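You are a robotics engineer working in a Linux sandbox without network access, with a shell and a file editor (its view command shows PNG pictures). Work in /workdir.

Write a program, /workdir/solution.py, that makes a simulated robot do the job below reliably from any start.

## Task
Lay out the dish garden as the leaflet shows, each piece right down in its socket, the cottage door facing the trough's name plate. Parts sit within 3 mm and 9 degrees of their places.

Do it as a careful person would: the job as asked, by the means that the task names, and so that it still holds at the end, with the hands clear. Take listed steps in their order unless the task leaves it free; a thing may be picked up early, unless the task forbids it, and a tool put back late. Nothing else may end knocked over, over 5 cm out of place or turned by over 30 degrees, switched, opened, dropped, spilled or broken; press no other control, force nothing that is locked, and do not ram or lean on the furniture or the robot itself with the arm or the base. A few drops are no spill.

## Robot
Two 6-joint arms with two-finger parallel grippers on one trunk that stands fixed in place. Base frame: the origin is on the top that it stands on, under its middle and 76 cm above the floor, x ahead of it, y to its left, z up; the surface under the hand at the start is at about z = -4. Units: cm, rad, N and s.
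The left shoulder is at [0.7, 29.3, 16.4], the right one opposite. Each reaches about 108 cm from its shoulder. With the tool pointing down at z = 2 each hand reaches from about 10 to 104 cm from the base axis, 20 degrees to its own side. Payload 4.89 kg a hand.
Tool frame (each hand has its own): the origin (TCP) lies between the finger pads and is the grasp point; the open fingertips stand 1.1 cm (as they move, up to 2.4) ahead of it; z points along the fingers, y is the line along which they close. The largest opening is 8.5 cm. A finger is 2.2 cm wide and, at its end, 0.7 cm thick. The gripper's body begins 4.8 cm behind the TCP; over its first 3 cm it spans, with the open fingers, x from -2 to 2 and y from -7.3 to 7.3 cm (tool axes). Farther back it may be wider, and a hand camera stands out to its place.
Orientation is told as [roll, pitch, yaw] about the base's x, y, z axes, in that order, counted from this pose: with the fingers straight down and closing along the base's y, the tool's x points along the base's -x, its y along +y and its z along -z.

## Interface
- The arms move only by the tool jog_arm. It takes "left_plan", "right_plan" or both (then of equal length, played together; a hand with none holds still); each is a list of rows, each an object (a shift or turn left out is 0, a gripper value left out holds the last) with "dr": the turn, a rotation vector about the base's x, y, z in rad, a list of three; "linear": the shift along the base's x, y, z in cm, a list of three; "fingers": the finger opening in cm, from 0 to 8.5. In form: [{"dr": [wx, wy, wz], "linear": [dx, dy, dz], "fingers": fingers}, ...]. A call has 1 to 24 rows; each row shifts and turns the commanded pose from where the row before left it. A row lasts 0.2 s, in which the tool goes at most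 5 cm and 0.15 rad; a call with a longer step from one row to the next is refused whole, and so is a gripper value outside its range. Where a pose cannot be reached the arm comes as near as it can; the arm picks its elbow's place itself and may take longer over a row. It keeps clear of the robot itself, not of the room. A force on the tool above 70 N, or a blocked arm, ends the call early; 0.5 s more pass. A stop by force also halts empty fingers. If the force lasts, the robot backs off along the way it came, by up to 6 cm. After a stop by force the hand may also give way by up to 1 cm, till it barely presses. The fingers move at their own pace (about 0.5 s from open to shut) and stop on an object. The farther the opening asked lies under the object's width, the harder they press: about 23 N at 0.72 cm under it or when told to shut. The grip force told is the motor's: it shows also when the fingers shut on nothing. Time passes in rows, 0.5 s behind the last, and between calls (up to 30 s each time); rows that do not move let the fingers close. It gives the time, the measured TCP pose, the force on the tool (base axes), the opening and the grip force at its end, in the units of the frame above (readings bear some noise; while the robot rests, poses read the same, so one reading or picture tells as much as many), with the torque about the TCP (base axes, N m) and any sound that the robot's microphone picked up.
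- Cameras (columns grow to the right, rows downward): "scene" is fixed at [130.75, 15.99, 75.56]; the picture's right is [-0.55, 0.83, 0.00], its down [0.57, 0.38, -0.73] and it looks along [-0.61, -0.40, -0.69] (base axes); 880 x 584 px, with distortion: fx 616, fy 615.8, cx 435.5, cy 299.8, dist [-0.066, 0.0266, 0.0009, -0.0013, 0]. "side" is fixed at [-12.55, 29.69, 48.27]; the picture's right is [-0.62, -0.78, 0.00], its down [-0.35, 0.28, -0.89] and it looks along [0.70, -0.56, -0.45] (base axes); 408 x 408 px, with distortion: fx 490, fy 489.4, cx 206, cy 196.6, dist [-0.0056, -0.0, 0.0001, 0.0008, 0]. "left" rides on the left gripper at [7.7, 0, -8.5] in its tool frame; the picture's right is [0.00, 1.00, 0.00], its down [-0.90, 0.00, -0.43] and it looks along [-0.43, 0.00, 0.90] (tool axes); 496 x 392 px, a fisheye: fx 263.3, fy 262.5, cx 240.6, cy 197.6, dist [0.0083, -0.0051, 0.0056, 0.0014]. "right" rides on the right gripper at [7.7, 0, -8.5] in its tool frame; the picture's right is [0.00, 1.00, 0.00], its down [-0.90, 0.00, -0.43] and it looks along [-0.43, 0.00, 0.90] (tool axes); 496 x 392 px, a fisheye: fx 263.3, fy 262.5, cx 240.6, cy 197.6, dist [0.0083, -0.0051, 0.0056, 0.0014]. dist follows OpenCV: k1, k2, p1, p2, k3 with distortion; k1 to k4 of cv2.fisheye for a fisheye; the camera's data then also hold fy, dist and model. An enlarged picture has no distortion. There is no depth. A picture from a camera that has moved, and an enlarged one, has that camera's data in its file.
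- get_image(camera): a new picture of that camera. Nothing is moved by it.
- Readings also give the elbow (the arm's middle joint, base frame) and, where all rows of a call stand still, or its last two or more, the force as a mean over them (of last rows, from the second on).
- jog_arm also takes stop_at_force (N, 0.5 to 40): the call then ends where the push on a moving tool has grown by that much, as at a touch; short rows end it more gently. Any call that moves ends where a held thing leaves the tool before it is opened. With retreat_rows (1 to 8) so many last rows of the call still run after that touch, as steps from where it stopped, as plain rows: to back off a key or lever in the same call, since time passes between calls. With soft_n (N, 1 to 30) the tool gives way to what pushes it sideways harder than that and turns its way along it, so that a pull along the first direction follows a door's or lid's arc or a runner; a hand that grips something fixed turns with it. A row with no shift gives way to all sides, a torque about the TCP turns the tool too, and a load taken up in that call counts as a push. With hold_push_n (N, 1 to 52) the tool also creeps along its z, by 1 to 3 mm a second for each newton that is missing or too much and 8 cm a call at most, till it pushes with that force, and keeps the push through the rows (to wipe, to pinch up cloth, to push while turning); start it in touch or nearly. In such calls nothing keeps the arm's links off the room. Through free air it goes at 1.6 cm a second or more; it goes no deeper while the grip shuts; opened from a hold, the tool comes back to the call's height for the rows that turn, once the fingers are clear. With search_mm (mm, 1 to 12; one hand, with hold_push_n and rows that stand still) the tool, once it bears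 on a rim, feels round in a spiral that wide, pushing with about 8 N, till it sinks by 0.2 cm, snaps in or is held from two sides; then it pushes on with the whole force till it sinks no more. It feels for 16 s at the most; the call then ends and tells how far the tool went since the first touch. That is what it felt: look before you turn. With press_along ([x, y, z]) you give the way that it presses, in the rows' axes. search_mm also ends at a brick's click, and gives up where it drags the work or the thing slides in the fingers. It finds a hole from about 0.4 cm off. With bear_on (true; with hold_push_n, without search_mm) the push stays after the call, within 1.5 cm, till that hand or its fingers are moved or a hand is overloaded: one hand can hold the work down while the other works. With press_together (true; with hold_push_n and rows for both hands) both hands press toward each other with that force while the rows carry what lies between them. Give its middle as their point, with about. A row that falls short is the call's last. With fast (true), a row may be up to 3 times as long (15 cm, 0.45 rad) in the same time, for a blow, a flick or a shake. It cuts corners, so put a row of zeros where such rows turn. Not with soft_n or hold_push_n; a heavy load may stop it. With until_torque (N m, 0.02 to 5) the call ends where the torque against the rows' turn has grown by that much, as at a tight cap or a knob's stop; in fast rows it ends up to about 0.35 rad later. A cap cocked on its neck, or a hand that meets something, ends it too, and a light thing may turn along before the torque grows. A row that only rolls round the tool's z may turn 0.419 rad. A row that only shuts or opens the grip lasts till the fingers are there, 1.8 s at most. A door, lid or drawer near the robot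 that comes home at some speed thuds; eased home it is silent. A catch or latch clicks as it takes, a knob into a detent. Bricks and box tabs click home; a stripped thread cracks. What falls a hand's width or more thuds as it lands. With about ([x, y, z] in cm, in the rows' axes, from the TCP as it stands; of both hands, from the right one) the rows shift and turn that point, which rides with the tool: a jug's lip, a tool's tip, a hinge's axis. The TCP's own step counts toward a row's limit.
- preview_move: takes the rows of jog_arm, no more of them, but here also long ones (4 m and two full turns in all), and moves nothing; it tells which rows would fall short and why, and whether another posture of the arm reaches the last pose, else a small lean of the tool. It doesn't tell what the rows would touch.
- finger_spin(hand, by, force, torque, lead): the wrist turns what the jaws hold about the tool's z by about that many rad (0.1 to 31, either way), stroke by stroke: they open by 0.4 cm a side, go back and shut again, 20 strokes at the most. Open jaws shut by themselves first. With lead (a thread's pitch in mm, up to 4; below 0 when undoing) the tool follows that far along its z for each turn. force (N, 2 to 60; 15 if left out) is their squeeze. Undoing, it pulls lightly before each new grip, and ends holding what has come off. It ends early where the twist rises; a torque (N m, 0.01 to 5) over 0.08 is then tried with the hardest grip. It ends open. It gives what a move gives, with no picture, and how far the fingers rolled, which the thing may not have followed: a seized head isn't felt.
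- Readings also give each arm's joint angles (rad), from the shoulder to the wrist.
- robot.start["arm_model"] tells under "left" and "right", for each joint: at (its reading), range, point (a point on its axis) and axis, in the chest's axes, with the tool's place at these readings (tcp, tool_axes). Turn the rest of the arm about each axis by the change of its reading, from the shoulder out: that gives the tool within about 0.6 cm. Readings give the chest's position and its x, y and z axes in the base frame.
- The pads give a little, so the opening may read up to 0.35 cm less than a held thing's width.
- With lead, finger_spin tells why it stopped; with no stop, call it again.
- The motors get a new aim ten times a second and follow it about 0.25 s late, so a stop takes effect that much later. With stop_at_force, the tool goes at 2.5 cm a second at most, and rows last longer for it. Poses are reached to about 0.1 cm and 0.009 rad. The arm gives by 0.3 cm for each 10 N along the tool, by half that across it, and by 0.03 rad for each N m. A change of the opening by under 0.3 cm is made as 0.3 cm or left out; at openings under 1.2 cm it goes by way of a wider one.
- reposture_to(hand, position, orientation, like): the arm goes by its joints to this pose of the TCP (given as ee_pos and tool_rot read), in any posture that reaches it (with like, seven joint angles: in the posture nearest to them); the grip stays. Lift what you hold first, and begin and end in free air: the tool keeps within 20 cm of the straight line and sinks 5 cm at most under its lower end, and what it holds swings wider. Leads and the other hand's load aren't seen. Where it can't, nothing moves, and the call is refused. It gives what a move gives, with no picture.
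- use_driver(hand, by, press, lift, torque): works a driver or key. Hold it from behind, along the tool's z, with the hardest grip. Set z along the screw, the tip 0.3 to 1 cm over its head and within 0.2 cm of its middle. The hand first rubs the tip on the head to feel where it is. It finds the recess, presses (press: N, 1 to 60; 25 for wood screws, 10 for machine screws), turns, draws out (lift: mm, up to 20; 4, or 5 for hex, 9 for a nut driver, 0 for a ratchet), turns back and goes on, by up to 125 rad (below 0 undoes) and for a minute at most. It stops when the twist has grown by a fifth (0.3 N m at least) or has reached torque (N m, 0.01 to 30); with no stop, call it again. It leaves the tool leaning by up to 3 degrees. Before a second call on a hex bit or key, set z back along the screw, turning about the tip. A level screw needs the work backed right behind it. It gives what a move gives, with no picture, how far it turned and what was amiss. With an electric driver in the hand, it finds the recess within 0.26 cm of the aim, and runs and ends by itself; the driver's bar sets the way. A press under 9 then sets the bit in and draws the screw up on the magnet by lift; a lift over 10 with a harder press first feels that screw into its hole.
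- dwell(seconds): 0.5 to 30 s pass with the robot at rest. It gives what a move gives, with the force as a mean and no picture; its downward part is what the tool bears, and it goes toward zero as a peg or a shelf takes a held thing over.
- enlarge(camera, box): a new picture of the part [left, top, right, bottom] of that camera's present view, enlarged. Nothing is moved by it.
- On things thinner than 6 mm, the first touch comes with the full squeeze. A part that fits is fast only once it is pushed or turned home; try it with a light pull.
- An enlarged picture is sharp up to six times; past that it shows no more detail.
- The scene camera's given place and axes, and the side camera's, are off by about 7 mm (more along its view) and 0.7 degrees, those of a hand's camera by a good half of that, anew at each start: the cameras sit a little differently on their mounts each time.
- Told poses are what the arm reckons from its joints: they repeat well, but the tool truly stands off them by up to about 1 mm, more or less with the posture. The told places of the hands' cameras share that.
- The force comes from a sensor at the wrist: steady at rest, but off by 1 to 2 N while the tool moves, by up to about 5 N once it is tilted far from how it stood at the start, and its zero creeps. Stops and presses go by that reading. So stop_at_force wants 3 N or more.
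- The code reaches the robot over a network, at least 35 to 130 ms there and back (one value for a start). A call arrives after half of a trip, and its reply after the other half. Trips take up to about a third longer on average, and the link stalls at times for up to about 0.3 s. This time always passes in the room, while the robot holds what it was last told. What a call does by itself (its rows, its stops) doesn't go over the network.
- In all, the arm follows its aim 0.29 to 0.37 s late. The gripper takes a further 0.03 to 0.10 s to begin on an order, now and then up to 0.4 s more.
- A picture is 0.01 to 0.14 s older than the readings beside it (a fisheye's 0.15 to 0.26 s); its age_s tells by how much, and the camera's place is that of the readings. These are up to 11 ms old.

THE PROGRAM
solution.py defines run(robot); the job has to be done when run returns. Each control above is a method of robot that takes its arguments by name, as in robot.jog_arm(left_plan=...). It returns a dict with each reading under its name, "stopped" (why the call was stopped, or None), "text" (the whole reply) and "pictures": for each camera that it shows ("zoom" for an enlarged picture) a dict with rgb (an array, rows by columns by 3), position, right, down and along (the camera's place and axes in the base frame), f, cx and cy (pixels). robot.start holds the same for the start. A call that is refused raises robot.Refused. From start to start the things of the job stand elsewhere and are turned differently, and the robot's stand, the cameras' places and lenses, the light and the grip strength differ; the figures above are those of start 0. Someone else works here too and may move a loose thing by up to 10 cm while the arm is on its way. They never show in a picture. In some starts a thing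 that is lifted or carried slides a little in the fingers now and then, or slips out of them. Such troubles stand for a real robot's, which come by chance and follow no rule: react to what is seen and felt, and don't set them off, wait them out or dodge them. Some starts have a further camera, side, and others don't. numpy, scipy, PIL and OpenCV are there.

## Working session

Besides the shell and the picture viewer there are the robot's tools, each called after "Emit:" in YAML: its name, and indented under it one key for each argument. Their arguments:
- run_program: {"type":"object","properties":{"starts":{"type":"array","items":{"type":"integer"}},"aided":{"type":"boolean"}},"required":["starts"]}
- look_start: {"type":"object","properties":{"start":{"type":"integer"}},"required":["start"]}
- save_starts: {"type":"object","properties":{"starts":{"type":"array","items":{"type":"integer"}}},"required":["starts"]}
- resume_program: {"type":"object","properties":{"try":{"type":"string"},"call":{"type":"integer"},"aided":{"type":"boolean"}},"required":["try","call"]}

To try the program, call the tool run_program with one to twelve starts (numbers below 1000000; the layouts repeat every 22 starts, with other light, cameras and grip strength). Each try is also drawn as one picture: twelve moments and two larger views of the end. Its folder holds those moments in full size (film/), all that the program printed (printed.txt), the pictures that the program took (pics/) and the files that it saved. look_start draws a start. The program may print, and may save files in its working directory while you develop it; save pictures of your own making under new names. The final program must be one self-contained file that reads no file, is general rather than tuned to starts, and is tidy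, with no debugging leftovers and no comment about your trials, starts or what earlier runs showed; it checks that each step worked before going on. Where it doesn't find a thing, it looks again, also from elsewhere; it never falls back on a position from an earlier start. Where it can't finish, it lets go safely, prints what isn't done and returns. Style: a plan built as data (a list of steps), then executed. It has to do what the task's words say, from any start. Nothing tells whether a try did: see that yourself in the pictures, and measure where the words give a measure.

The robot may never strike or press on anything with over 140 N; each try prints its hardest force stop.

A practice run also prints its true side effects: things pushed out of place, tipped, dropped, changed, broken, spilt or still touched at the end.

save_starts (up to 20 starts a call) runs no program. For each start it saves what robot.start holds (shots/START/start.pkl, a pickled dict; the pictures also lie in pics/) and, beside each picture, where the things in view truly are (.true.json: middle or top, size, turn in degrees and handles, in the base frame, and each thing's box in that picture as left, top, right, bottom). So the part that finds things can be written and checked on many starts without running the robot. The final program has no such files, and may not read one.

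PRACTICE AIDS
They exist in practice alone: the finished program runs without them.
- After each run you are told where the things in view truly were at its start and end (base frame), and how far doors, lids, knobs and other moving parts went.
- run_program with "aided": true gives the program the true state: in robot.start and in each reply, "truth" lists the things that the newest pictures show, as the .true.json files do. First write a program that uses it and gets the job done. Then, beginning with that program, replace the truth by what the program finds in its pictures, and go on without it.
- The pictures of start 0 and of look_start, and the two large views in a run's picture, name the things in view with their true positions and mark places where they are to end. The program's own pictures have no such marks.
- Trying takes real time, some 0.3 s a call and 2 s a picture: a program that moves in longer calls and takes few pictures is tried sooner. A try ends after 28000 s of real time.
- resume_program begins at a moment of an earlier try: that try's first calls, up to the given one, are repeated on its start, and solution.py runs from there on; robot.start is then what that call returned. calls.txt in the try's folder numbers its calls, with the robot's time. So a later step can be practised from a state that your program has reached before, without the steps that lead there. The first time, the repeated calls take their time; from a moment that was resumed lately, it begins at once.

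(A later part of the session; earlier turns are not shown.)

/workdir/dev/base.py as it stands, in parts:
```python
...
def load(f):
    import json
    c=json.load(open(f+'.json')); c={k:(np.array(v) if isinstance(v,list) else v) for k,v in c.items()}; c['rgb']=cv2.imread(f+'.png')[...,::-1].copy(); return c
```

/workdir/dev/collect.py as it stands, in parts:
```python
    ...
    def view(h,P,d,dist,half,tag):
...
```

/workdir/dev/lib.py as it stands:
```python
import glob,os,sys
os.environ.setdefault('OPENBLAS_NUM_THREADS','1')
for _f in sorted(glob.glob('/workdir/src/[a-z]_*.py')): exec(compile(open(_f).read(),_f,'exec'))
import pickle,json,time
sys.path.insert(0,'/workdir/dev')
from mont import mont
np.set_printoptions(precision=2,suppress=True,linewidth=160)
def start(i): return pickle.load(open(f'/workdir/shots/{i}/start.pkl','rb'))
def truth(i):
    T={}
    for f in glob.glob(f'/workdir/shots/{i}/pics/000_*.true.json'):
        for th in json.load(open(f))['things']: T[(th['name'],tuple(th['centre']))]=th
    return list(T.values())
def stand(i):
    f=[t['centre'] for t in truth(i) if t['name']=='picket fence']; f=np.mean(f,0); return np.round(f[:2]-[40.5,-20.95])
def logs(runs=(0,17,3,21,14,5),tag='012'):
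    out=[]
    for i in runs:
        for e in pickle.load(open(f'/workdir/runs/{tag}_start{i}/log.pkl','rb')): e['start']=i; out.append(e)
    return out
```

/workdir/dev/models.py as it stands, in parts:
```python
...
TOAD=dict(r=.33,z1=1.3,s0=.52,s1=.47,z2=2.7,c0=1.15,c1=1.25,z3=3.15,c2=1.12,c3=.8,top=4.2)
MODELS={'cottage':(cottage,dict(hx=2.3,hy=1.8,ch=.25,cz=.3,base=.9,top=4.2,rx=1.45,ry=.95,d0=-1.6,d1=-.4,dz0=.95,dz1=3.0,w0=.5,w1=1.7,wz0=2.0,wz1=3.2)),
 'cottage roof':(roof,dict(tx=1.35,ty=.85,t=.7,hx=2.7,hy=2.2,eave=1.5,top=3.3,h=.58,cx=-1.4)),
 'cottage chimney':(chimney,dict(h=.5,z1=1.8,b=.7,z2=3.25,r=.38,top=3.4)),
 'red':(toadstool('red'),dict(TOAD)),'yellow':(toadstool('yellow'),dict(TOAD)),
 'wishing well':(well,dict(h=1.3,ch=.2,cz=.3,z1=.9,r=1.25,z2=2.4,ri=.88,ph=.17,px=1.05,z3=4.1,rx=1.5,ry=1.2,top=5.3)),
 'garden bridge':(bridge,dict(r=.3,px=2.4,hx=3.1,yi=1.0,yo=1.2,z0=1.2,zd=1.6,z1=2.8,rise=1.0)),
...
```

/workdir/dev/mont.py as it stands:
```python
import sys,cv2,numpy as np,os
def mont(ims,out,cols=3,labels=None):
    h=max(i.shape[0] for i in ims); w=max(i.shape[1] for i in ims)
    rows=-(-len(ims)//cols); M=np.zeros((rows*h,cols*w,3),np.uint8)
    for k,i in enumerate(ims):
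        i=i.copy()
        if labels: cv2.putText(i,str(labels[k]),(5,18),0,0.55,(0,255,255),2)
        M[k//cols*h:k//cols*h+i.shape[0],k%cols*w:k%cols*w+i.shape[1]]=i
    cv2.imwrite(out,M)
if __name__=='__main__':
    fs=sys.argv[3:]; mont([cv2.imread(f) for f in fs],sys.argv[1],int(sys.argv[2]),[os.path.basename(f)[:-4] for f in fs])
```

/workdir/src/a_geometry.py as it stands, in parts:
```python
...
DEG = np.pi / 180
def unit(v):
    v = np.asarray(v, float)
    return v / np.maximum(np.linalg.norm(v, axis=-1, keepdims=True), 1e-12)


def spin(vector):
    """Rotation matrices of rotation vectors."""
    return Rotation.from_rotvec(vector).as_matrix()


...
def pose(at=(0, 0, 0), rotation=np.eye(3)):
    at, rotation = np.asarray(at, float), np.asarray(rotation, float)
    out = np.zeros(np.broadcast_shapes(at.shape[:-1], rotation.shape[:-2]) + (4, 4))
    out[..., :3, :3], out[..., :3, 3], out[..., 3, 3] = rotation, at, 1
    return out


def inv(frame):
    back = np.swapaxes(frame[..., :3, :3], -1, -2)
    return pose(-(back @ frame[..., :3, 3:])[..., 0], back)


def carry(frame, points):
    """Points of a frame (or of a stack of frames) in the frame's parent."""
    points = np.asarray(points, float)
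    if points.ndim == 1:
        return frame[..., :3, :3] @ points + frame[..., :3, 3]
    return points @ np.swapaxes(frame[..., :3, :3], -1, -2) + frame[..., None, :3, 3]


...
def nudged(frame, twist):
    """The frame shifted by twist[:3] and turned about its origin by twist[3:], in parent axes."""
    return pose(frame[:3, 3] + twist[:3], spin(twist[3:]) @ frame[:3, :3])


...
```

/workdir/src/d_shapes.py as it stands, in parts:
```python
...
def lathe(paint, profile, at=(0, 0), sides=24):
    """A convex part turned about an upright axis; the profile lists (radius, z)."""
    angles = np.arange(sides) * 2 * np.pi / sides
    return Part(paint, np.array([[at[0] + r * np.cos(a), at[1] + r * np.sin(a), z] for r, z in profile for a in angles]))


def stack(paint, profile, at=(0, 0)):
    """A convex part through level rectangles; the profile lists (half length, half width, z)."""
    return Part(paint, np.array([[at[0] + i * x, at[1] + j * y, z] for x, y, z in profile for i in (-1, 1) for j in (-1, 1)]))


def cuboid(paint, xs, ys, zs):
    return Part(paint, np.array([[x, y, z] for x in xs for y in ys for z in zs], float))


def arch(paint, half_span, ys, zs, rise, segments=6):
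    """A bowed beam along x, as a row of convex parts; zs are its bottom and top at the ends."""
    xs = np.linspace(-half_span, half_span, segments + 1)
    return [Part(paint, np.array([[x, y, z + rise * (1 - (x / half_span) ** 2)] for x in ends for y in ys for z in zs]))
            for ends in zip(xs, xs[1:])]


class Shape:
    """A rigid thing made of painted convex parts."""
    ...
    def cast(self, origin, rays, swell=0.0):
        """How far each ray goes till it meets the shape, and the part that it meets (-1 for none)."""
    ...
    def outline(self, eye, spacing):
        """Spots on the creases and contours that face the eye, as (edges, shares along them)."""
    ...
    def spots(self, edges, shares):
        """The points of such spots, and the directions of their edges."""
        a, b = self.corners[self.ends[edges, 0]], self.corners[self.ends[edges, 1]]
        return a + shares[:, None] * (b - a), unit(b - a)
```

```bash
cd /workdir; cat > src/e_sight.py <<'E'
# ---------------------------------------------------------------- pictures and fitting shapes to them

SHADE_FLOOR = 4.0


def colours_of(rgb):
    """Log brightness, and how much more red and more blue there is than green."""
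    red, green, blue = np.moveaxis(np.log(rgb + SHADE_FLOOR), -1, 0)
    return np.stack([(red + green + blue) / 3, red - green, blue - green], axis=-1)


@dataclass
class View:
    """An undistorted picture, with the place of its camera and the things that may hide others in it."""
    camera: str
    rgb: np.ndarray
    told: np.ndarray
    focal: float
    centre: np.ndarray
    mount: np.ndarray = field(default_factory=lambda: np.eye(4))
    slack: float = 0.08
    blockers: list = field(default_factory=list)

    @classmethod
    def of(cls, camera, picture):
        axes = Rotation.from_matrix(np.column_stack([picture[key] for key in ("right", "down", "along")]))
        return cls(camera, np.ascontiguousarray(picture["rgb"]), pose(picture["position"], axes.as_matrix()),
                   float(picture["f"]), np.array([picture["cx"], picture["cy"]], float) - 0.5)

    @property
    def eye(self):
        return self.told @ self.mount

    def project(self, points):
        """Pixels and depths of points."""
        local = carry(inv(self.eye), points)
        depth = np.maximum(local[..., 2], 1e-3)
        return local[..., :2] / depth[..., None] * self.focal + self.centre, depth

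    def rays(self, pixels):
        flat = (np.asarray(pixels, float) - self.centre) / self.focal
        return unit(np.concatenate([flat, np.ones(flat.shape[:-1] + (1,))], axis=-1)) @ self.eye[:3, :3].T

    def holds(self, pixels, border=2):
        return np.all((pixels > border) & (pixels < np.array(self.rgb.shape[1::-1]) - 1 - border), axis=-1)

    def sample(self, pixels):
        pixels = pixels.astype(np.float32)
        return cv2.remap(self.rgb, pixels[..., 0], pixels[..., 1], cv2.INTER_LINEAR,
                         borderMode=cv2.BORDER_REPLICATE).astype(np.float32)

    def hidden(self, points):
        """Which points lie behind a blocker."""
        eye = self.eye[:3, 3]
        rays, ranges = unit(points - eye), np.linalg.norm(points - eye, axis=1)
        hidden = np.zeros(len(points), bool)
        for shape, frame in self.blockers:
            middle = carry(frame, shape.middle) - eye
            near = np.flatnonzero(np.linalg.norm(np.cross(rays, middle), axis=1) < shape.radius + 0.3)
            if len(near):
                depth, _ = shape.cast(carry(inv(frame), eye), rays[near] @ frame[:3, :3], swell=0.08)
                hidden[near] |= depth < ranges[near] - 0.15
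        return hidden


Edges = namedtuple("Edges", "edges shares points pixels normals paints scale")
Match = namedtuple("Match", "points found normals weights")


def visible_edges(shape, frame, view, spacing):
    """Spots where the view should show an edge of the shape, with the paints on both sides (-1: none)."""
    eye = carry(inv(frame), view.eye[:3, 3])
    edges, shares = shape.outline(eye, spacing)
    points, tangents = shape.spots(edges, shares)
    ranges, rays = np.linalg.norm(points - eye, axis=1), unit(points - eye)
    across = np.cross(rays, tangents)
    pixels, depths = view.project(carry(frame, points))
    keep = view.holds(pixels) & (np.linalg.norm(across, axis=1) > 0.25) & ~view.hidden(carry(frame, points))
    keep[keep] = shape.cast(eye, rays[keep], swell=-0.02)[0] > ranges[keep] - 0.05
    edges, shares, points, across, pixels, depths = (a[keep] for a in (edges, shares, points, across, pixels, depths))
    sides = []
    for sign in (-1, 1):
        rays = unit(points + sign * 0.04 * unit(across) - eye)
        reach, parts = shape.cast(eye, rays)
        reach = np.minimum(reach, 1e3)
        sides.append((np.where(parts < 0, -1, shape.paints[parts]), reach, shape.normals(eye + reach[:, None] * rays, parts)))
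    (paint_a, reach_a, normal_a), (paint_b, reach_b, normal_b) = sides
    real = (paint_a != paint_b) | (paint_a >= 0) & ((np.abs(reach_a - reach_b) > 0.5) | (np.sum(normal_a * normal_b, 1) < 0.85))
    tangents = view.project(carry(frame, points + 0.01 * shape.spots(edges, shares)[1]))[0] - pixels
    normals = unit(tangents[:, ::-1] * [1, -1])
    normals *= np.sign(np.sum(normals * (view.project(carry(frame, points + 0.01 * across))[0] - pixels), axis=1))[:, None]
    found = Edges(edges, shares, points, pixels, normals, np.column_stack([paint_a, paint_b]), view.focal / depths)
    return Edges(*(values[real] for values in found))


def match_edges(view, edges, reach):
    """Looks across each expected edge, up to `reach` cm each way, for a step between the right paints."""
    count, side = 12, 2
    if not len(edges.points):
        return Match(edges.points, edges.pixels, edges.normals, np.zeros(0))
    step = np.maximum(reach * edges.scale / count, 0.7)
    offsets = np.arange(-count - side, count + side + 1) * step[:, None]
    lines = edges.pixels[:, None] + offsets[..., None] * edges.normals[:, None]
    along = (np.maximum(0.035 * edges.scale, 1.0)[:, None] * edges.normals[:, ::-1] * [1, -1])[:, None]
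    rgb = sum(view.sample(lines + k * along) for k in (-1, 0, 1)) / 3
    ahead, behind = rgb[:, side + 1:1 - side], rgb[:, side - 1:-1 - side]
    change = 2 * (ahead - behind) / (ahead + behind + 4 * SHADE_FLOOR)
    light = change.mean(-1, keepdims=True)
    strength = np.sqrt(light[..., 0] ** 2 + 3 * np.sum((change - light) ** 2, -1))
    score = strength / (strength + 0.25) * fitting_paints(view, edges.paints, rgb[:, :-2 * side], rgb[:, 2 * side:])
    score *= np.exp(-0.5 * (offsets[:, side:-side] / (0.8 * reach * edges.scale[:, None] + 1)) ** 2)
    peak = (strength[:, 1:-1] >= strength[:, :-2]) & (strength[:, 1:-1] >= strength[:, 2:])
    best = 1 + np.argmax(score[:, 1:-1] * peak, axis=1)
    rows = np.arange(len(best))
    low, top, high = (strength[rows, best + k] for k in (-1, 0, 1))
    offset = (best - count + np.clip((high - low) / (2 * (2 * top - low - high) + 1e-6), -0.5, 0.5)) * step
    weights = np.clip(score[rows, best] * peak[rows, best - 1] / 0.3, 0, 1) * (top > 0.04)
    return Match(edges.points, edges.pixels + offset[:, None] * edges.normals, edges.normals, weights)


def misses(view, frame, match, points=None):
    """How far, in cm across the line of sight, each spot lies from the edge matched to it."""
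    pixels, depths = view.project(carry(frame, match.points if points is None else points))
    return np.sum((pixels - match.found) * match.normals, axis=1) * depths / view.focal
E
cat > src/cz_paint.py <<'E'
E
rm src/cz_paint.py
cat > dev/boot.py <<'E'
from lib import *
from types import SimpleNamespace as NS
exec(open('/workdir/dev/models.py').read(),globals())
E
cat >> dev/lib.py <<'E'
if 'PAINT_NAMES' not in globals():
    PAINT_NAMES='stone plaster recess blue amber brick flue clay white red yellow water timber soil deck rail panes bore slate straw lime pink teal rim moss'.split()
    def fitting_paints(view,paints,a,b): return 1.0
def draw(view,items,scale=1,reach=None):
    im=cv2.resize(view.rgb[...,::-1],None,fx=scale,fy=scale,interpolation=cv2.INTER_AREA if scale<1 else cv2.INTER_CUBIC).copy()
    for sh,fr in items:
        e=visible_edges(sh,fr,view,0.08)
        for p in e.pixels: cv2.circle(im,tuple(np.round(((p+.5)*scale-.5)*8).astype(int)),6,(0,255,0),-1,cv2.LINE_AA,3)
    return im
E
cat > dev/fitdims.py <<'E'
from boot import *
exec(open('/workdir/dev/models.py').read())
L=logs(); cal=pickle.load(open('/workdir/dev/cal0.pkl','rb'))
def kind_of(e):
    t=e['tag']
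    if not isinstance(t,dict) or e['cam']=='scene': return None
    if t['name']!='garden toadstool': return t['name']
    c=e['pic']['rgb'][200:300,200:300].reshape(-1,3).astype(float); 
    return 'red' if (c[:,0]>3.5*c[:,1]).mean()>.15 else 'yellow'
def groups(name):
    G={}
    for k,e in enumerate(L):
        if kind_of(e)==name and e['tag']['tilt']<3:
            v=View.of(e['cam'],e['pic']); v.mount=cal[e['start'],e['cam']]; v.k=k
            G.setdefault((e['start'],tuple(e['tag']['centre'])),[e['tag'],[]])[1].append(v)
    return [g for g in G.values() if len(g[1])==2]
def first_pose(t,name):
    return pose([*t['centre'][:2],t['foot_top_z'][0]],spin((t['yaw']*DEG+np.pi)*Z))
if __name__=='__main__':
    ims=[]
    for name in MODELS:
        f,p=MODELS[name]; sh=Shape(f(NS(**p))); t,vs=groups(name)[0]
        ims+=[draw(vs[1],[(sh,first_pose(t,name))],.64)]
    mont(ims,'/workdir/v/a.png',5)
E
python3 dev/fitdims.py
```

```text
(no output)
```

View /workdir/v/a.png

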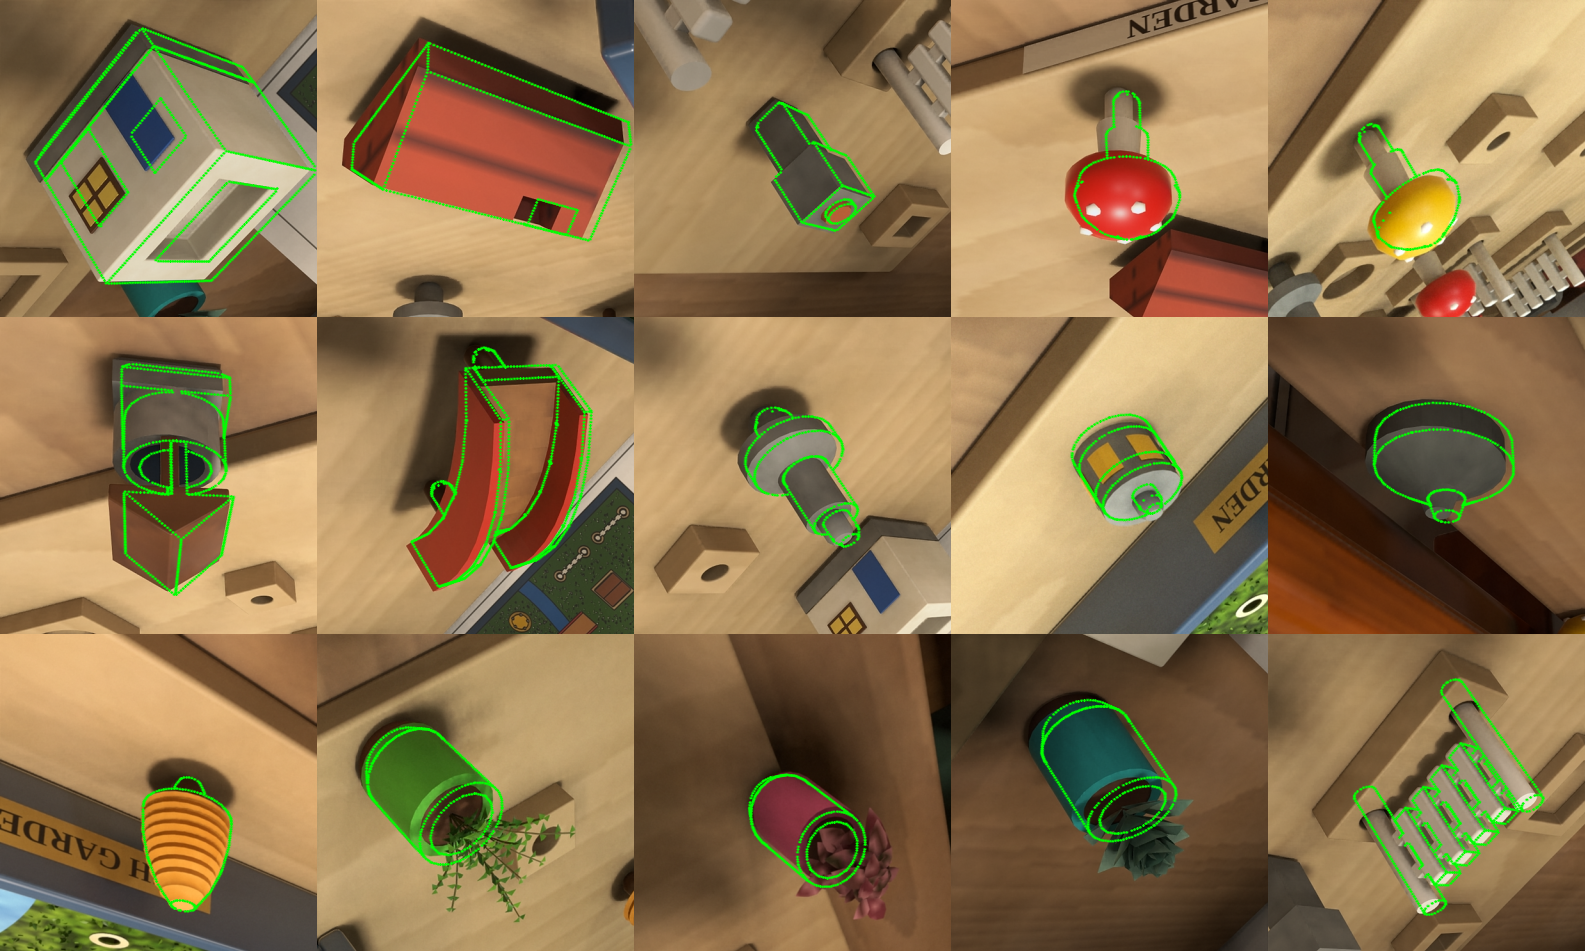

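```bash
cd /workdir; python3 - <<'E'
p='dev/models.py'; s=open(p).read()
s=s.replace("d0=-1.6,d1=-.4,dz0=.95,dz1=3.0,w0=.5,w1=1.7,wz0=2.0,wz1=3.2","d0=.4,d1=1.6,dz0=1.05,dz1=3.0,w0=-1.6,w1=-.4,wz0=2.1,wz1=3.3").replace("base=.9,top=4.2","base=1.0,top=4.2")
s=s.replace("px=1.05,z3=4.1,rx=1.5,ry=1.2","px=1.05,z3=4.1,rx=1.5,ry=1.3")
open(p,'w').write(s)
p='dev/fitdims.py'; s=open(p).read()
s=s[:s.index("if __name__")]+'''
FIX={'cottage':'hx hy top','cottage roof':'hx hy top','cottage chimney':'b top','red':'c1 top','yellow':'c1 top','wishing well':'rx top h','garden bridge':'hx yo','lantern post':'d top','lantern firebox':'r top','lantern roof':'r top','straw beehive':'top','picket fence':'px top r'}
def fitdims(name):
    f,p0=MODELS[name]; keys=list(p0); th0=np.array([p0[k] for k in keys]); th=th0.copy()
    sig=np.array([.01 if k in FIX.get(name,'').split() else .15 for k in keys])
    G=groups(name); items=[(t,v) for t,vs in G for v in vs]; gi=[i for i,(t,vs) in enumerate(G) for v in vs]
    ex=np.zeros((len(items),3)); yaw=np.zeros(len(G))
    def frame(k,ex,yaw):
        t,v=items[k]; return nudged(first_pose(t,name),np.r_[v.eye[:3,:3]@ex[k],0,0,yaw[gi[k]]])
    for reach in(.35,.3,.2,.15,.12,.1,.07,.07):
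        sh=Shape(f(NS(**dict(zip(keys,th))))); D=[]
        for j in range(len(th)):
            t2=th.copy(); t2[j]+=1e-3; D.append((np.vstack([q.corners for q in f(NS(**dict(zip(keys,t2))))])-sh.corners)/1e-3)
        D=np.array(D); M=[]
        for k,(t,v) in enumerate(items):
            e=visible_edges(sh,frame(k,ex,yaw),v,.07); m=match_edges(v,e,reach)
            dp=D[:,sh.ends[e.edges,0]]*(1-e.shares[:,None])+D[:,sh.ends[e.edges,1]]*e.shares[:,None]; M.append((m,dp))
        n=len(th); thc=th.copy(); s=max(reach/5,.015)
        def res(x):
            e_=x[n:n+3*len(items)].reshape(-1,3); y=x[n+3*len(items):]; r=[]
            for k,(m,dp) in enumerate(M):
                z=misses(items[k][1],frame(k,e_,y),m,m.points+np.tensordot(x[:n]-thc,dp,1))/s
                r.append(np.sqrt(m.weights*.3)*np.sign(z)*np.sqrt(np.log1p(z*z)))
            return np.concatenate(r+[(x[:n]-th0)/(sig if reach<.33 else .005),(e_/[.15,.15,.3]).ravel(),y/.02])
        x=least_squares(res,np.r_[th,ex.ravel(),yaw],max_nfev=8).x; th=x[:n]; ex=x[n:n+3*len(items)].reshape(-1,3); yaw=x[n+3*len(items):]
    print(name,len(items),', '.join(f'{k}={v:.2f}' for k,v in zip(keys,th)),flush=True)
    sh=Shape(f(NS(**dict(zip(keys,th)))))
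    return dict(zip(keys,th)),[(v.k,frame(k,ex,yaw),ex[k]) for k,(t,v) in enumerate(items)],[draw(items[k][1],[(sh,frame(k,ex,yaw))],.8)[20:-20,20:-20] for k in(1,len(items)-1)]
if __name__=='__main__':
    ims=[]; R={}
    for name in sys.argv[1:] or MODELS:
        R[name]=fitdims(name); ims+=R[name][2][:1 if len(sys.argv)<2 else 2]
    mont(ims,'/workdir/v/a.png',4)
    old=pickle.load(open('/workdir/dev/dims.pkl','rb')) if os.path.exists('/workdir/dev/dims.pkl') else {}
    old.update({k:v[:2] for k,v in R.items()}); pickle.dump(old,open('/workdir/dev/dims.pkl','wb'))
'''
open(p,'w').write(s)
E
time python3 dev/fitdims.py
```

```text
cottage 10 hx=2.29, hy=1.79, ch=0.36, cz=0.24, base=1.06, top=4.20, rx=1.46, ry=0.96, d0=0.49, d1=1.59, dz0=1.07, dz1=3.23, w0=-1.72, w1=-0.31, wz0=2.00, wz1=3.23
cottage roof 8 tx=1.35, ty=0.85, t=0.69, hx=2.70, hy=2.20, eave=1.50, top=3.30, h=0.55, cx=-1.20
cottage chimney 12 h=0.50, z1=2.02, b=0.70, z2=3.42, r=0.40, top=3.42
red 10 r=0.35, z1=1.14, s0=0.55, s1=0.44, z2=2.62, c0=1.17, c1=1.24, z3=3.09, c2=1.14, c3=0.97, top=4.23
yellow 10 r=0.36, z1=1.15, s0=0.55, s1=0.45, z2=2.61, c0=1.14, c1=1.25, z3=3.12, c2=1.14, c3=0.97, top=4.22
wishing well 10 h=1.29, ch=0.04, cz=0.04, z1=0.90, r=1.29, z2=2.39, ri=0.90, ph=0.19, px=1.03, z3=4.03, rx=1.49, ry=1.31, top=5.31
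garden bridge 8 r=0.29, px=2.39, hx=3.09, yi=0.97, yo=1.22, z0=1.39, zd=1.91, z1=2.99, rise=0.80
lantern post 8 r=0.50, ch=0.20, z1=1.21, d=1.19, z2=1.73, z3=2.13, s=0.60, z4=3.62, t=0.36, top=4.31
lantern firebox 8 r=1.16, z1=1.79, w0=0.46, w1=1.40, t=0.36, top=2.39, h=0.43
lantern roof 6 r=1.70, z1=0.79, n=0.48, z2=1.62, t=0.30, top=2.20
straw beehive 10 r=0.47, z1=1.16, r0=1.30, r1=1.25, r2=1.09, r3=0.81, r4=0.37, top=4.09
plug fern 8 r0=0.96, r=1.20, z1=0.50, z2=2.85, ri=0.90
plug nerve plant 10 r0=0.65, r=1.18, z1=0.74, z2=3.18, ri=0.96
plug echeveria 10 r0=0.98, r=1.20, z1=0.48, z2=2.84, ri=0.89
picket fence 24 r=0.30, px=1.99, top=3.99, w=0.25, t=0.21, z0=1.52, z1=3.74, step=0.79, rt=0.12, rh=0.18, ra=2.00, rb=3.09
real	2m56.606s
user	2m54.245s
sys	0m1.552s
```

View /workdir/v/a.png

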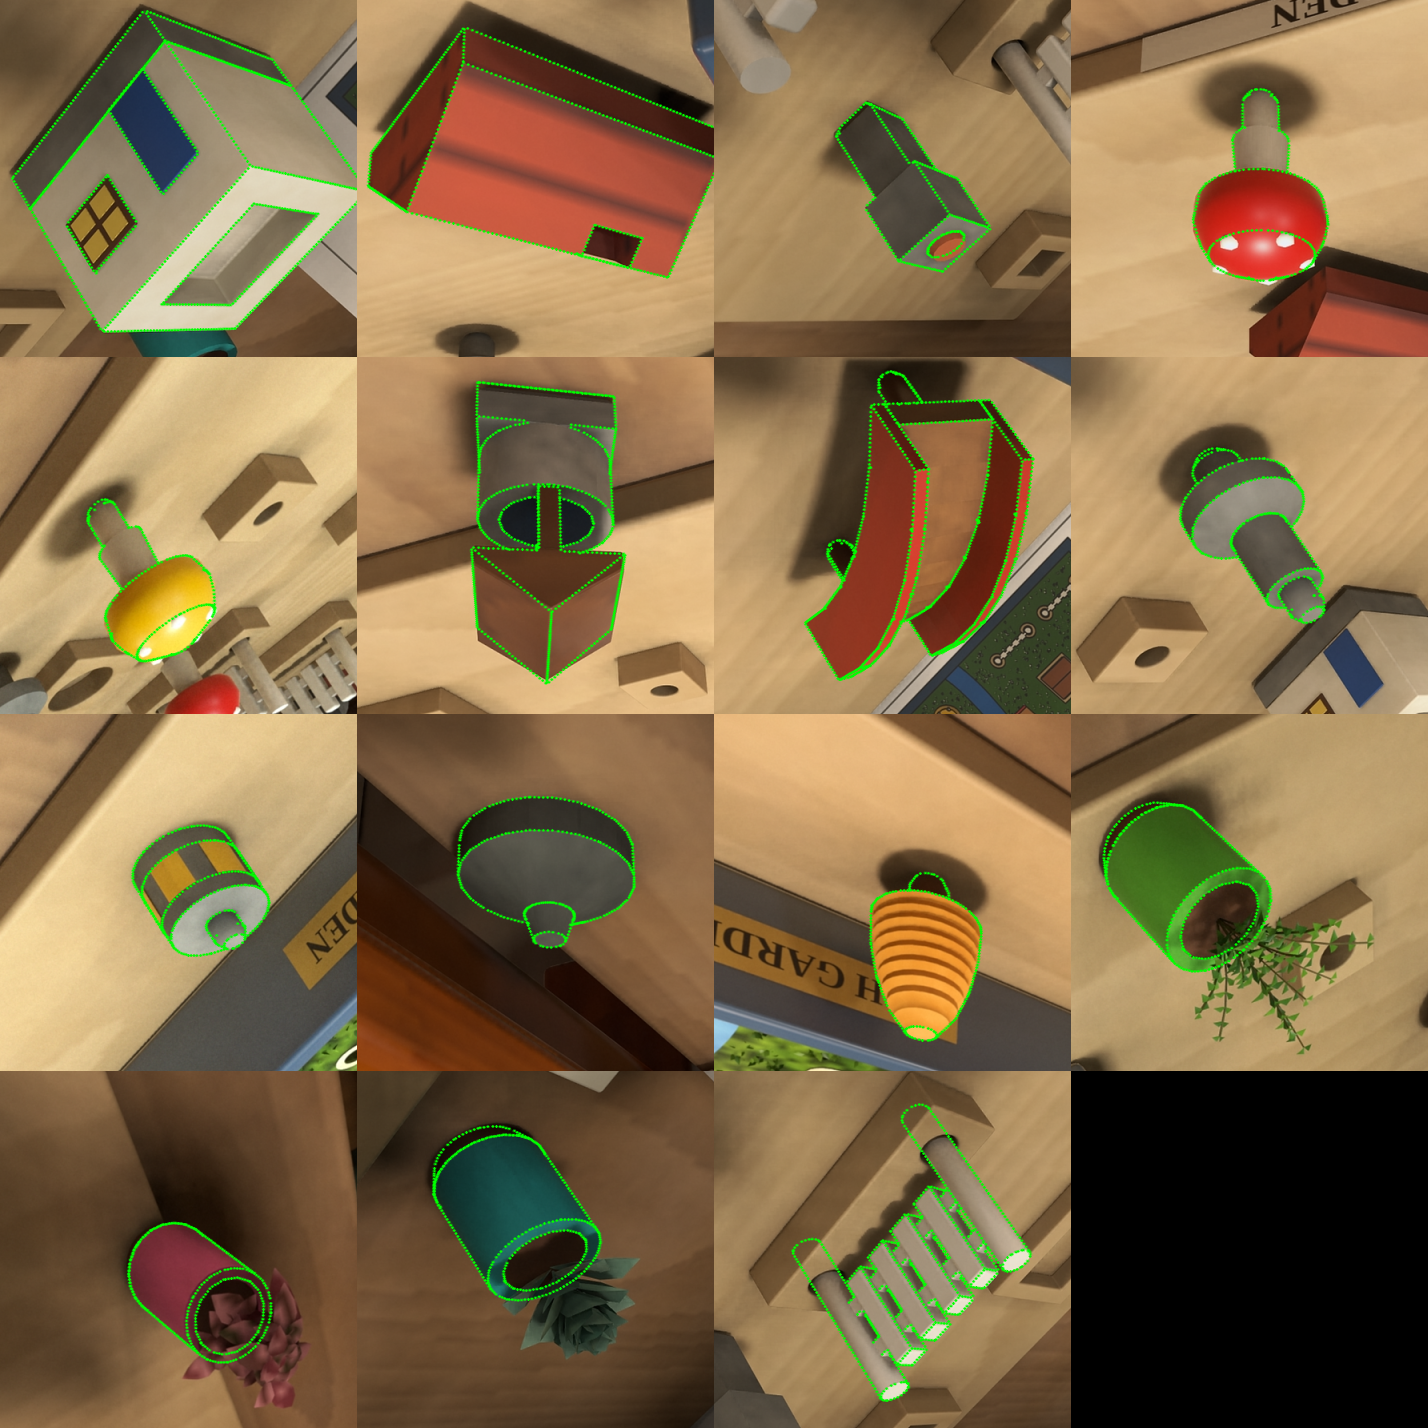

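```bash
cd /workdir; cat > src/f_kit.py <<'E'
# ---------------------------------------------------------------- the kit

def peg(paint, radius, length, chamfer, at=(0, 0)):
    return lathe(paint, [(radius - chamfer, 0), (radius, 1.6 * chamfer), (radius, length)], at, 16)


def plug_parts(paint):
    return [lathe("soil", [(0.96, 0), (1.2, 0.5)]), lathe(paint, [(1.2, 0.5), (1.2, 2.86)]),
            lathe("soil", [(0.9, 2.76), (0.9, 2.865)], sides=16)]


def toadstool_parts(paint):
    return [peg("white", 0.35, 1.15, 0.1), lathe("white", [(0.55, 1.15), (0.45, 2.6)], sides=16),
            lathe(paint, [(1.15, 2.6), (1.25, 3.1), (1.15, 3.5), (0.88, 3.87), (0.45, 4.12), (0.1, 4.19)])]


PARTS = {
    "echeveria": plug_parts("teal"),
    "nerve plant": plug_parts("pink"),
    "fern": plug_parts("lime"),
    "cottage": [
        stack("stone", [(2.05, 1.55, 0), (2.3, 1.8, 0.3), (2.3, 1.8, 1.05)]),
        stack("plaster", [(2.3, 1.8, 1.05), (2.3, 1.8, 4.2)]), stack("recess", [(1.46, 0.96, 4.1), (1.46, 0.96, 4.205)]),
        cuboid("blue", (0.5, 1.6), (1.7, 1.82), (1.07, 3.23)), cuboid("amber", (-1.72, -0.31), (1.7, 1.82), (2.0, 3.23))],
    "cottage roof": [
        stack("brick", [(1.25, 0.75, 0), (1.4, 0.9, 0.2), (1.4, 0.9, 0.7)]),
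        stack("brick", [(2.7, 2.2, 0.7), (2.7, 2.2, 1.5), (2.7, 0, 3.3)]),
        stack("flue", [(0.55, 0.55, 2.75), (0.55, 0.55, 2.856), (0.55, 0, 3.306)], (-1.2, 0))],
    "chimney": [
        stack("stone", [(0.38, 0.38, 0), (0.5, 0.5, 0.2), (0.5, 0.5, 2.0)]), stack("stone", [(0.7, 0.7, 2.0), (0.7, 0.7, 3.4)]),
        lathe("clay", [(0.4, 3.4), (0.4, 3.5)], sides=12)],
    "beehive": [
        peg("soil", 0.5, 1.17, 0.15), lathe("straw", [(1.3, 1.17), (1.25, 1.96), (1.09, 2.76), (0.81, 3.46), (0.37, 4.1)])],
    "bridge": [
        peg("soil", 0.3, 1.7, 0.09, (-2.4, 0)), peg("soil", 0.3, 1.7, 0.09, (2.4, 0)),
        *arch("deck", 3.1, (-0.97, 0.97), (1.4, 1.9), 0.8),
        *arch("rail", 3.1, (0.97, 1.21), (1.4, 3.0), 0.8), *arch("rail", 3.1, (-1.21, -0.97), (1.4, 3.0), 0.8)],
    "well": [
        stack("stone", [(1.1, 1.1, 0), (1.3, 1.3, 0.25), (1.3, 1.3, 0.9)]), lathe("stone", [(1.29, 0.9), (1.29, 2.4)]),
        lathe("water", [(0.9, 2.3), (0.9, 2.405)], sides=16),
        *[stack("timber", [(0.19, 0.19, 2.4), (0.19, 0.19, 4.0)], (x, 0)) for x in (-1.03, 1.03)],
        stack("timber", [(1.5, 1.3, 4.0), (1.5, 1.3, 4.1), (1.5, 0, 5.3)])],
    "yellow toadstool": toadstool_parts("yellow"),
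    "red toadstool": toadstool_parts("red"),
    "fence": [
        *[lathe("white", [(0.3, 0), (0.3, 4.0)], (x, 0), 16) for x in (-2, 2)],
        *[stack("white", [(0.25, 0.22, 1.52), (0.25, 0.22, 3.74)], (x, 0)) for x in (-1.2, -0.4, 0.4, 1.2)],
        *[stack("white", [(2, 0.12, z - 0.17), (2, 0.12, z + 0.17)]) for z in (2.0, 3.1)]],
    "lantern post": [
        peg("stone", 0.5, 1.2, 0.16), lathe("stone", [(1.2, 1.2), (1.2, 1.73), (0.6, 2.12)]),
        lathe("stone", [(0.6, 2.12), (0.6, 3.6)], sides=16), lathe("stone", [(0.35, 3.6), (0.35, 4.1), (0.24, 4.3)], sides=16)],
    "firebox": [
        lathe("stone", [(1.15, 0), (1.15, 1.8)]), lathe("panes", [(1.16, 0.46), (1.16, 1.4)]),
        lathe("stone", [(0.35, 1.8), (0.35, 2.2), (0.24, 2.4)], sides=16), lathe("bore", [(0.43, -0.005), (0.43, 0.1)], sides=16)],
    "lantern roof": [
        lathe("slate", [(1.7, 0), (1.7, 0.8), (0.48, 1.62)]), lathe("slate", [(0.48, 1.62), (0.3, 2.2)], sides=16)],
}
E
cat >> dev/lib.py <<'E'
TNAME={'plug echeveria':'echeveria','plug nerve plant':'nerve plant','plug fern':'fern','cottage':'cottage','cottage roof':'cottage roof','cottage chimney':'chimney','straw beehive':'beehive','garden bridge':'bridge','wishing well':'well','red':'red toadstool','yellow':'yellow toadstool','picket fence':'fence','lantern post':'lantern post','lantern firebox':'firebox','lantern roof':'lantern roof'}
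E
cat > dev/col0.py <<'E'
from lib import *
L=logs(); cal=pickle.load(open('/workdir/dev/cal0.pkl','rb')); R=pickle.load(open('/workdir/dev/dims.pkl','rb'))
S={}; rng=np.random.default_rng(0)
for tn,(p,fits) in R.items():
    sh=Shape(PARTS[TNAME[tn]])
    for k,fr,ex in fits:
        e=L[k]; v=View.of(e['cam'],e['pic']); v.mount=cal[e['start'],e['cam']]
        px=np.stack(np.meshgrid(np.arange(2,496,4),np.arange(2,496,4)),-1); rays=v.rays(px.reshape(-1,2))
        d,part=sh.cast(carry(inv(fr),v.eye[:3,3]),rays@fr[:3,:3]); lab=np.where(part<0,-1,sh.paints[part]).reshape(px.shape[:2])
        C=colours_of(cv2.blur(v.rgb,(3,3)).astype(np.float32))[2::4,2::4]
        for l in np.unique(lab):
            m=cv2.erode((lab==l).astype(np.uint8),np.ones((3,3) if l>=0 else(7,7)))>0
            if m.sum()>5: c=C[m]; S.setdefault('bg' if l<0 else PAINT_NAMES[l],[]).append((e['start'],e['cam'],TNAME[tn],c[rng.integers(len(c),size=200)]))
pickle.dump(S,open('/workdir/dev/col0.pkl','wb'))
def plot(names,size=520):
    im=np.full((size,size,3),255,np.uint8)
    def xy(c): return np.c_[(c[:,1]+2)/4.2*size,(1.2-c[:,2])/4*size].astype(int).clip(0,size-1)
    for g in np.arange(-2,2.1,.5): p=xy(np.array([[0,g,g]]))[0]; im[:,p[0]]=200 if g else 120; im[p[1]]=200 if g else 120
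    for n in names:
        c=np.vstack([s[3] for s in S[n]]); p=xy(c); g=c[:,0]-(c[:,1]+c[:,2])/3
        rgb=np.exp(np.c_[g+c[:,2],g,g+c[:,1]]).clip(0,255); im[p[:,1],p[:,0]]=rgb
        cv2.putText(im,n,tuple(xy(np.median(c,0)[None])[0].tolist()),0,.5,(255,0,0),1)
    return im
mont([plot(x) for x in(['bg'],['stone','brick','lime','teal','yellow','blue'],['plaster','red','straw','pink','water'],['white','rail','amber'],['slate','timber','clay'],['recess','soil','panes'])],'/workdir/v/a.png',3)
for n,s in S.items():
    c=np.vstack([x[3] for x in s]); print(f'{n:8}',np.median(c,0),c.std(0))
E
python3 dev/col0.py
```

```text
bg       [ 4.65  0.24 -0.41] [0.52 0.14 0.17]
plaster  [ 5.13  0.08 -0.19] [0.22 0.03 0.05]
recess   [ 4.82  0.09 -0.21] [0.23 0.02 0.04]
blue     [ 4.2  -0.13  0.35] [0.23 0.17 0.13]
amber    [ 4.56  0.24 -0.79] [0.36 0.06 0.12]
stone    [ 4.39  0.08 -0.17] [0.36 0.05 0.06]
brick    [ 4.45  0.79 -0.35] [0.26 0.07 0.07]
flue     [ 3.82  0.74 -0.27] [0.38 0.15 0.07]
clay     [ 4.66  0.63 -0.53] [0.38 0.05 0.06]
red      [ 4.12  1.51 -0.34] [0.52 0.41 0.19]
white    [ 4.93  0.12 -0.21] [0.32 0.06 0.08]
yellow   [ 4.48  0.29 -1.92] [0.49 0.11 0.94]
timber   [ 3.99  0.46 -0.47] [0.32 0.07 0.11]
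water    [ 3.28 -0.16  0.14] [0.33 0.2  0.1 ]
deck     [ 4.67  0.38 -0.48] [0.21 0.11 0.08]
rail     [ 4.19  0.9  -0.47] [0.32 0.23 0.16]
soil     [ 3.49  0.46 -0.48] [0.61 0.36 0.32]
panes    [ 4.19  0.3  -0.71] [0.52 0.12 0.57]
slate    [ 4.12  0.05 -0.18] [0.48 0.05 0.05]
straw    [ 4.44  0.49 -1.13] [0.32 0.06 0.18]
lime     [ 3.79 -0.45 -1.23] [0.38 0.15 0.18]
pink     [4.26 0.85 0.14] [0.4  0.14 0.16]
teal     [ 4.11 -0.8  -0.14] [0.34 0.32 0.09]
```

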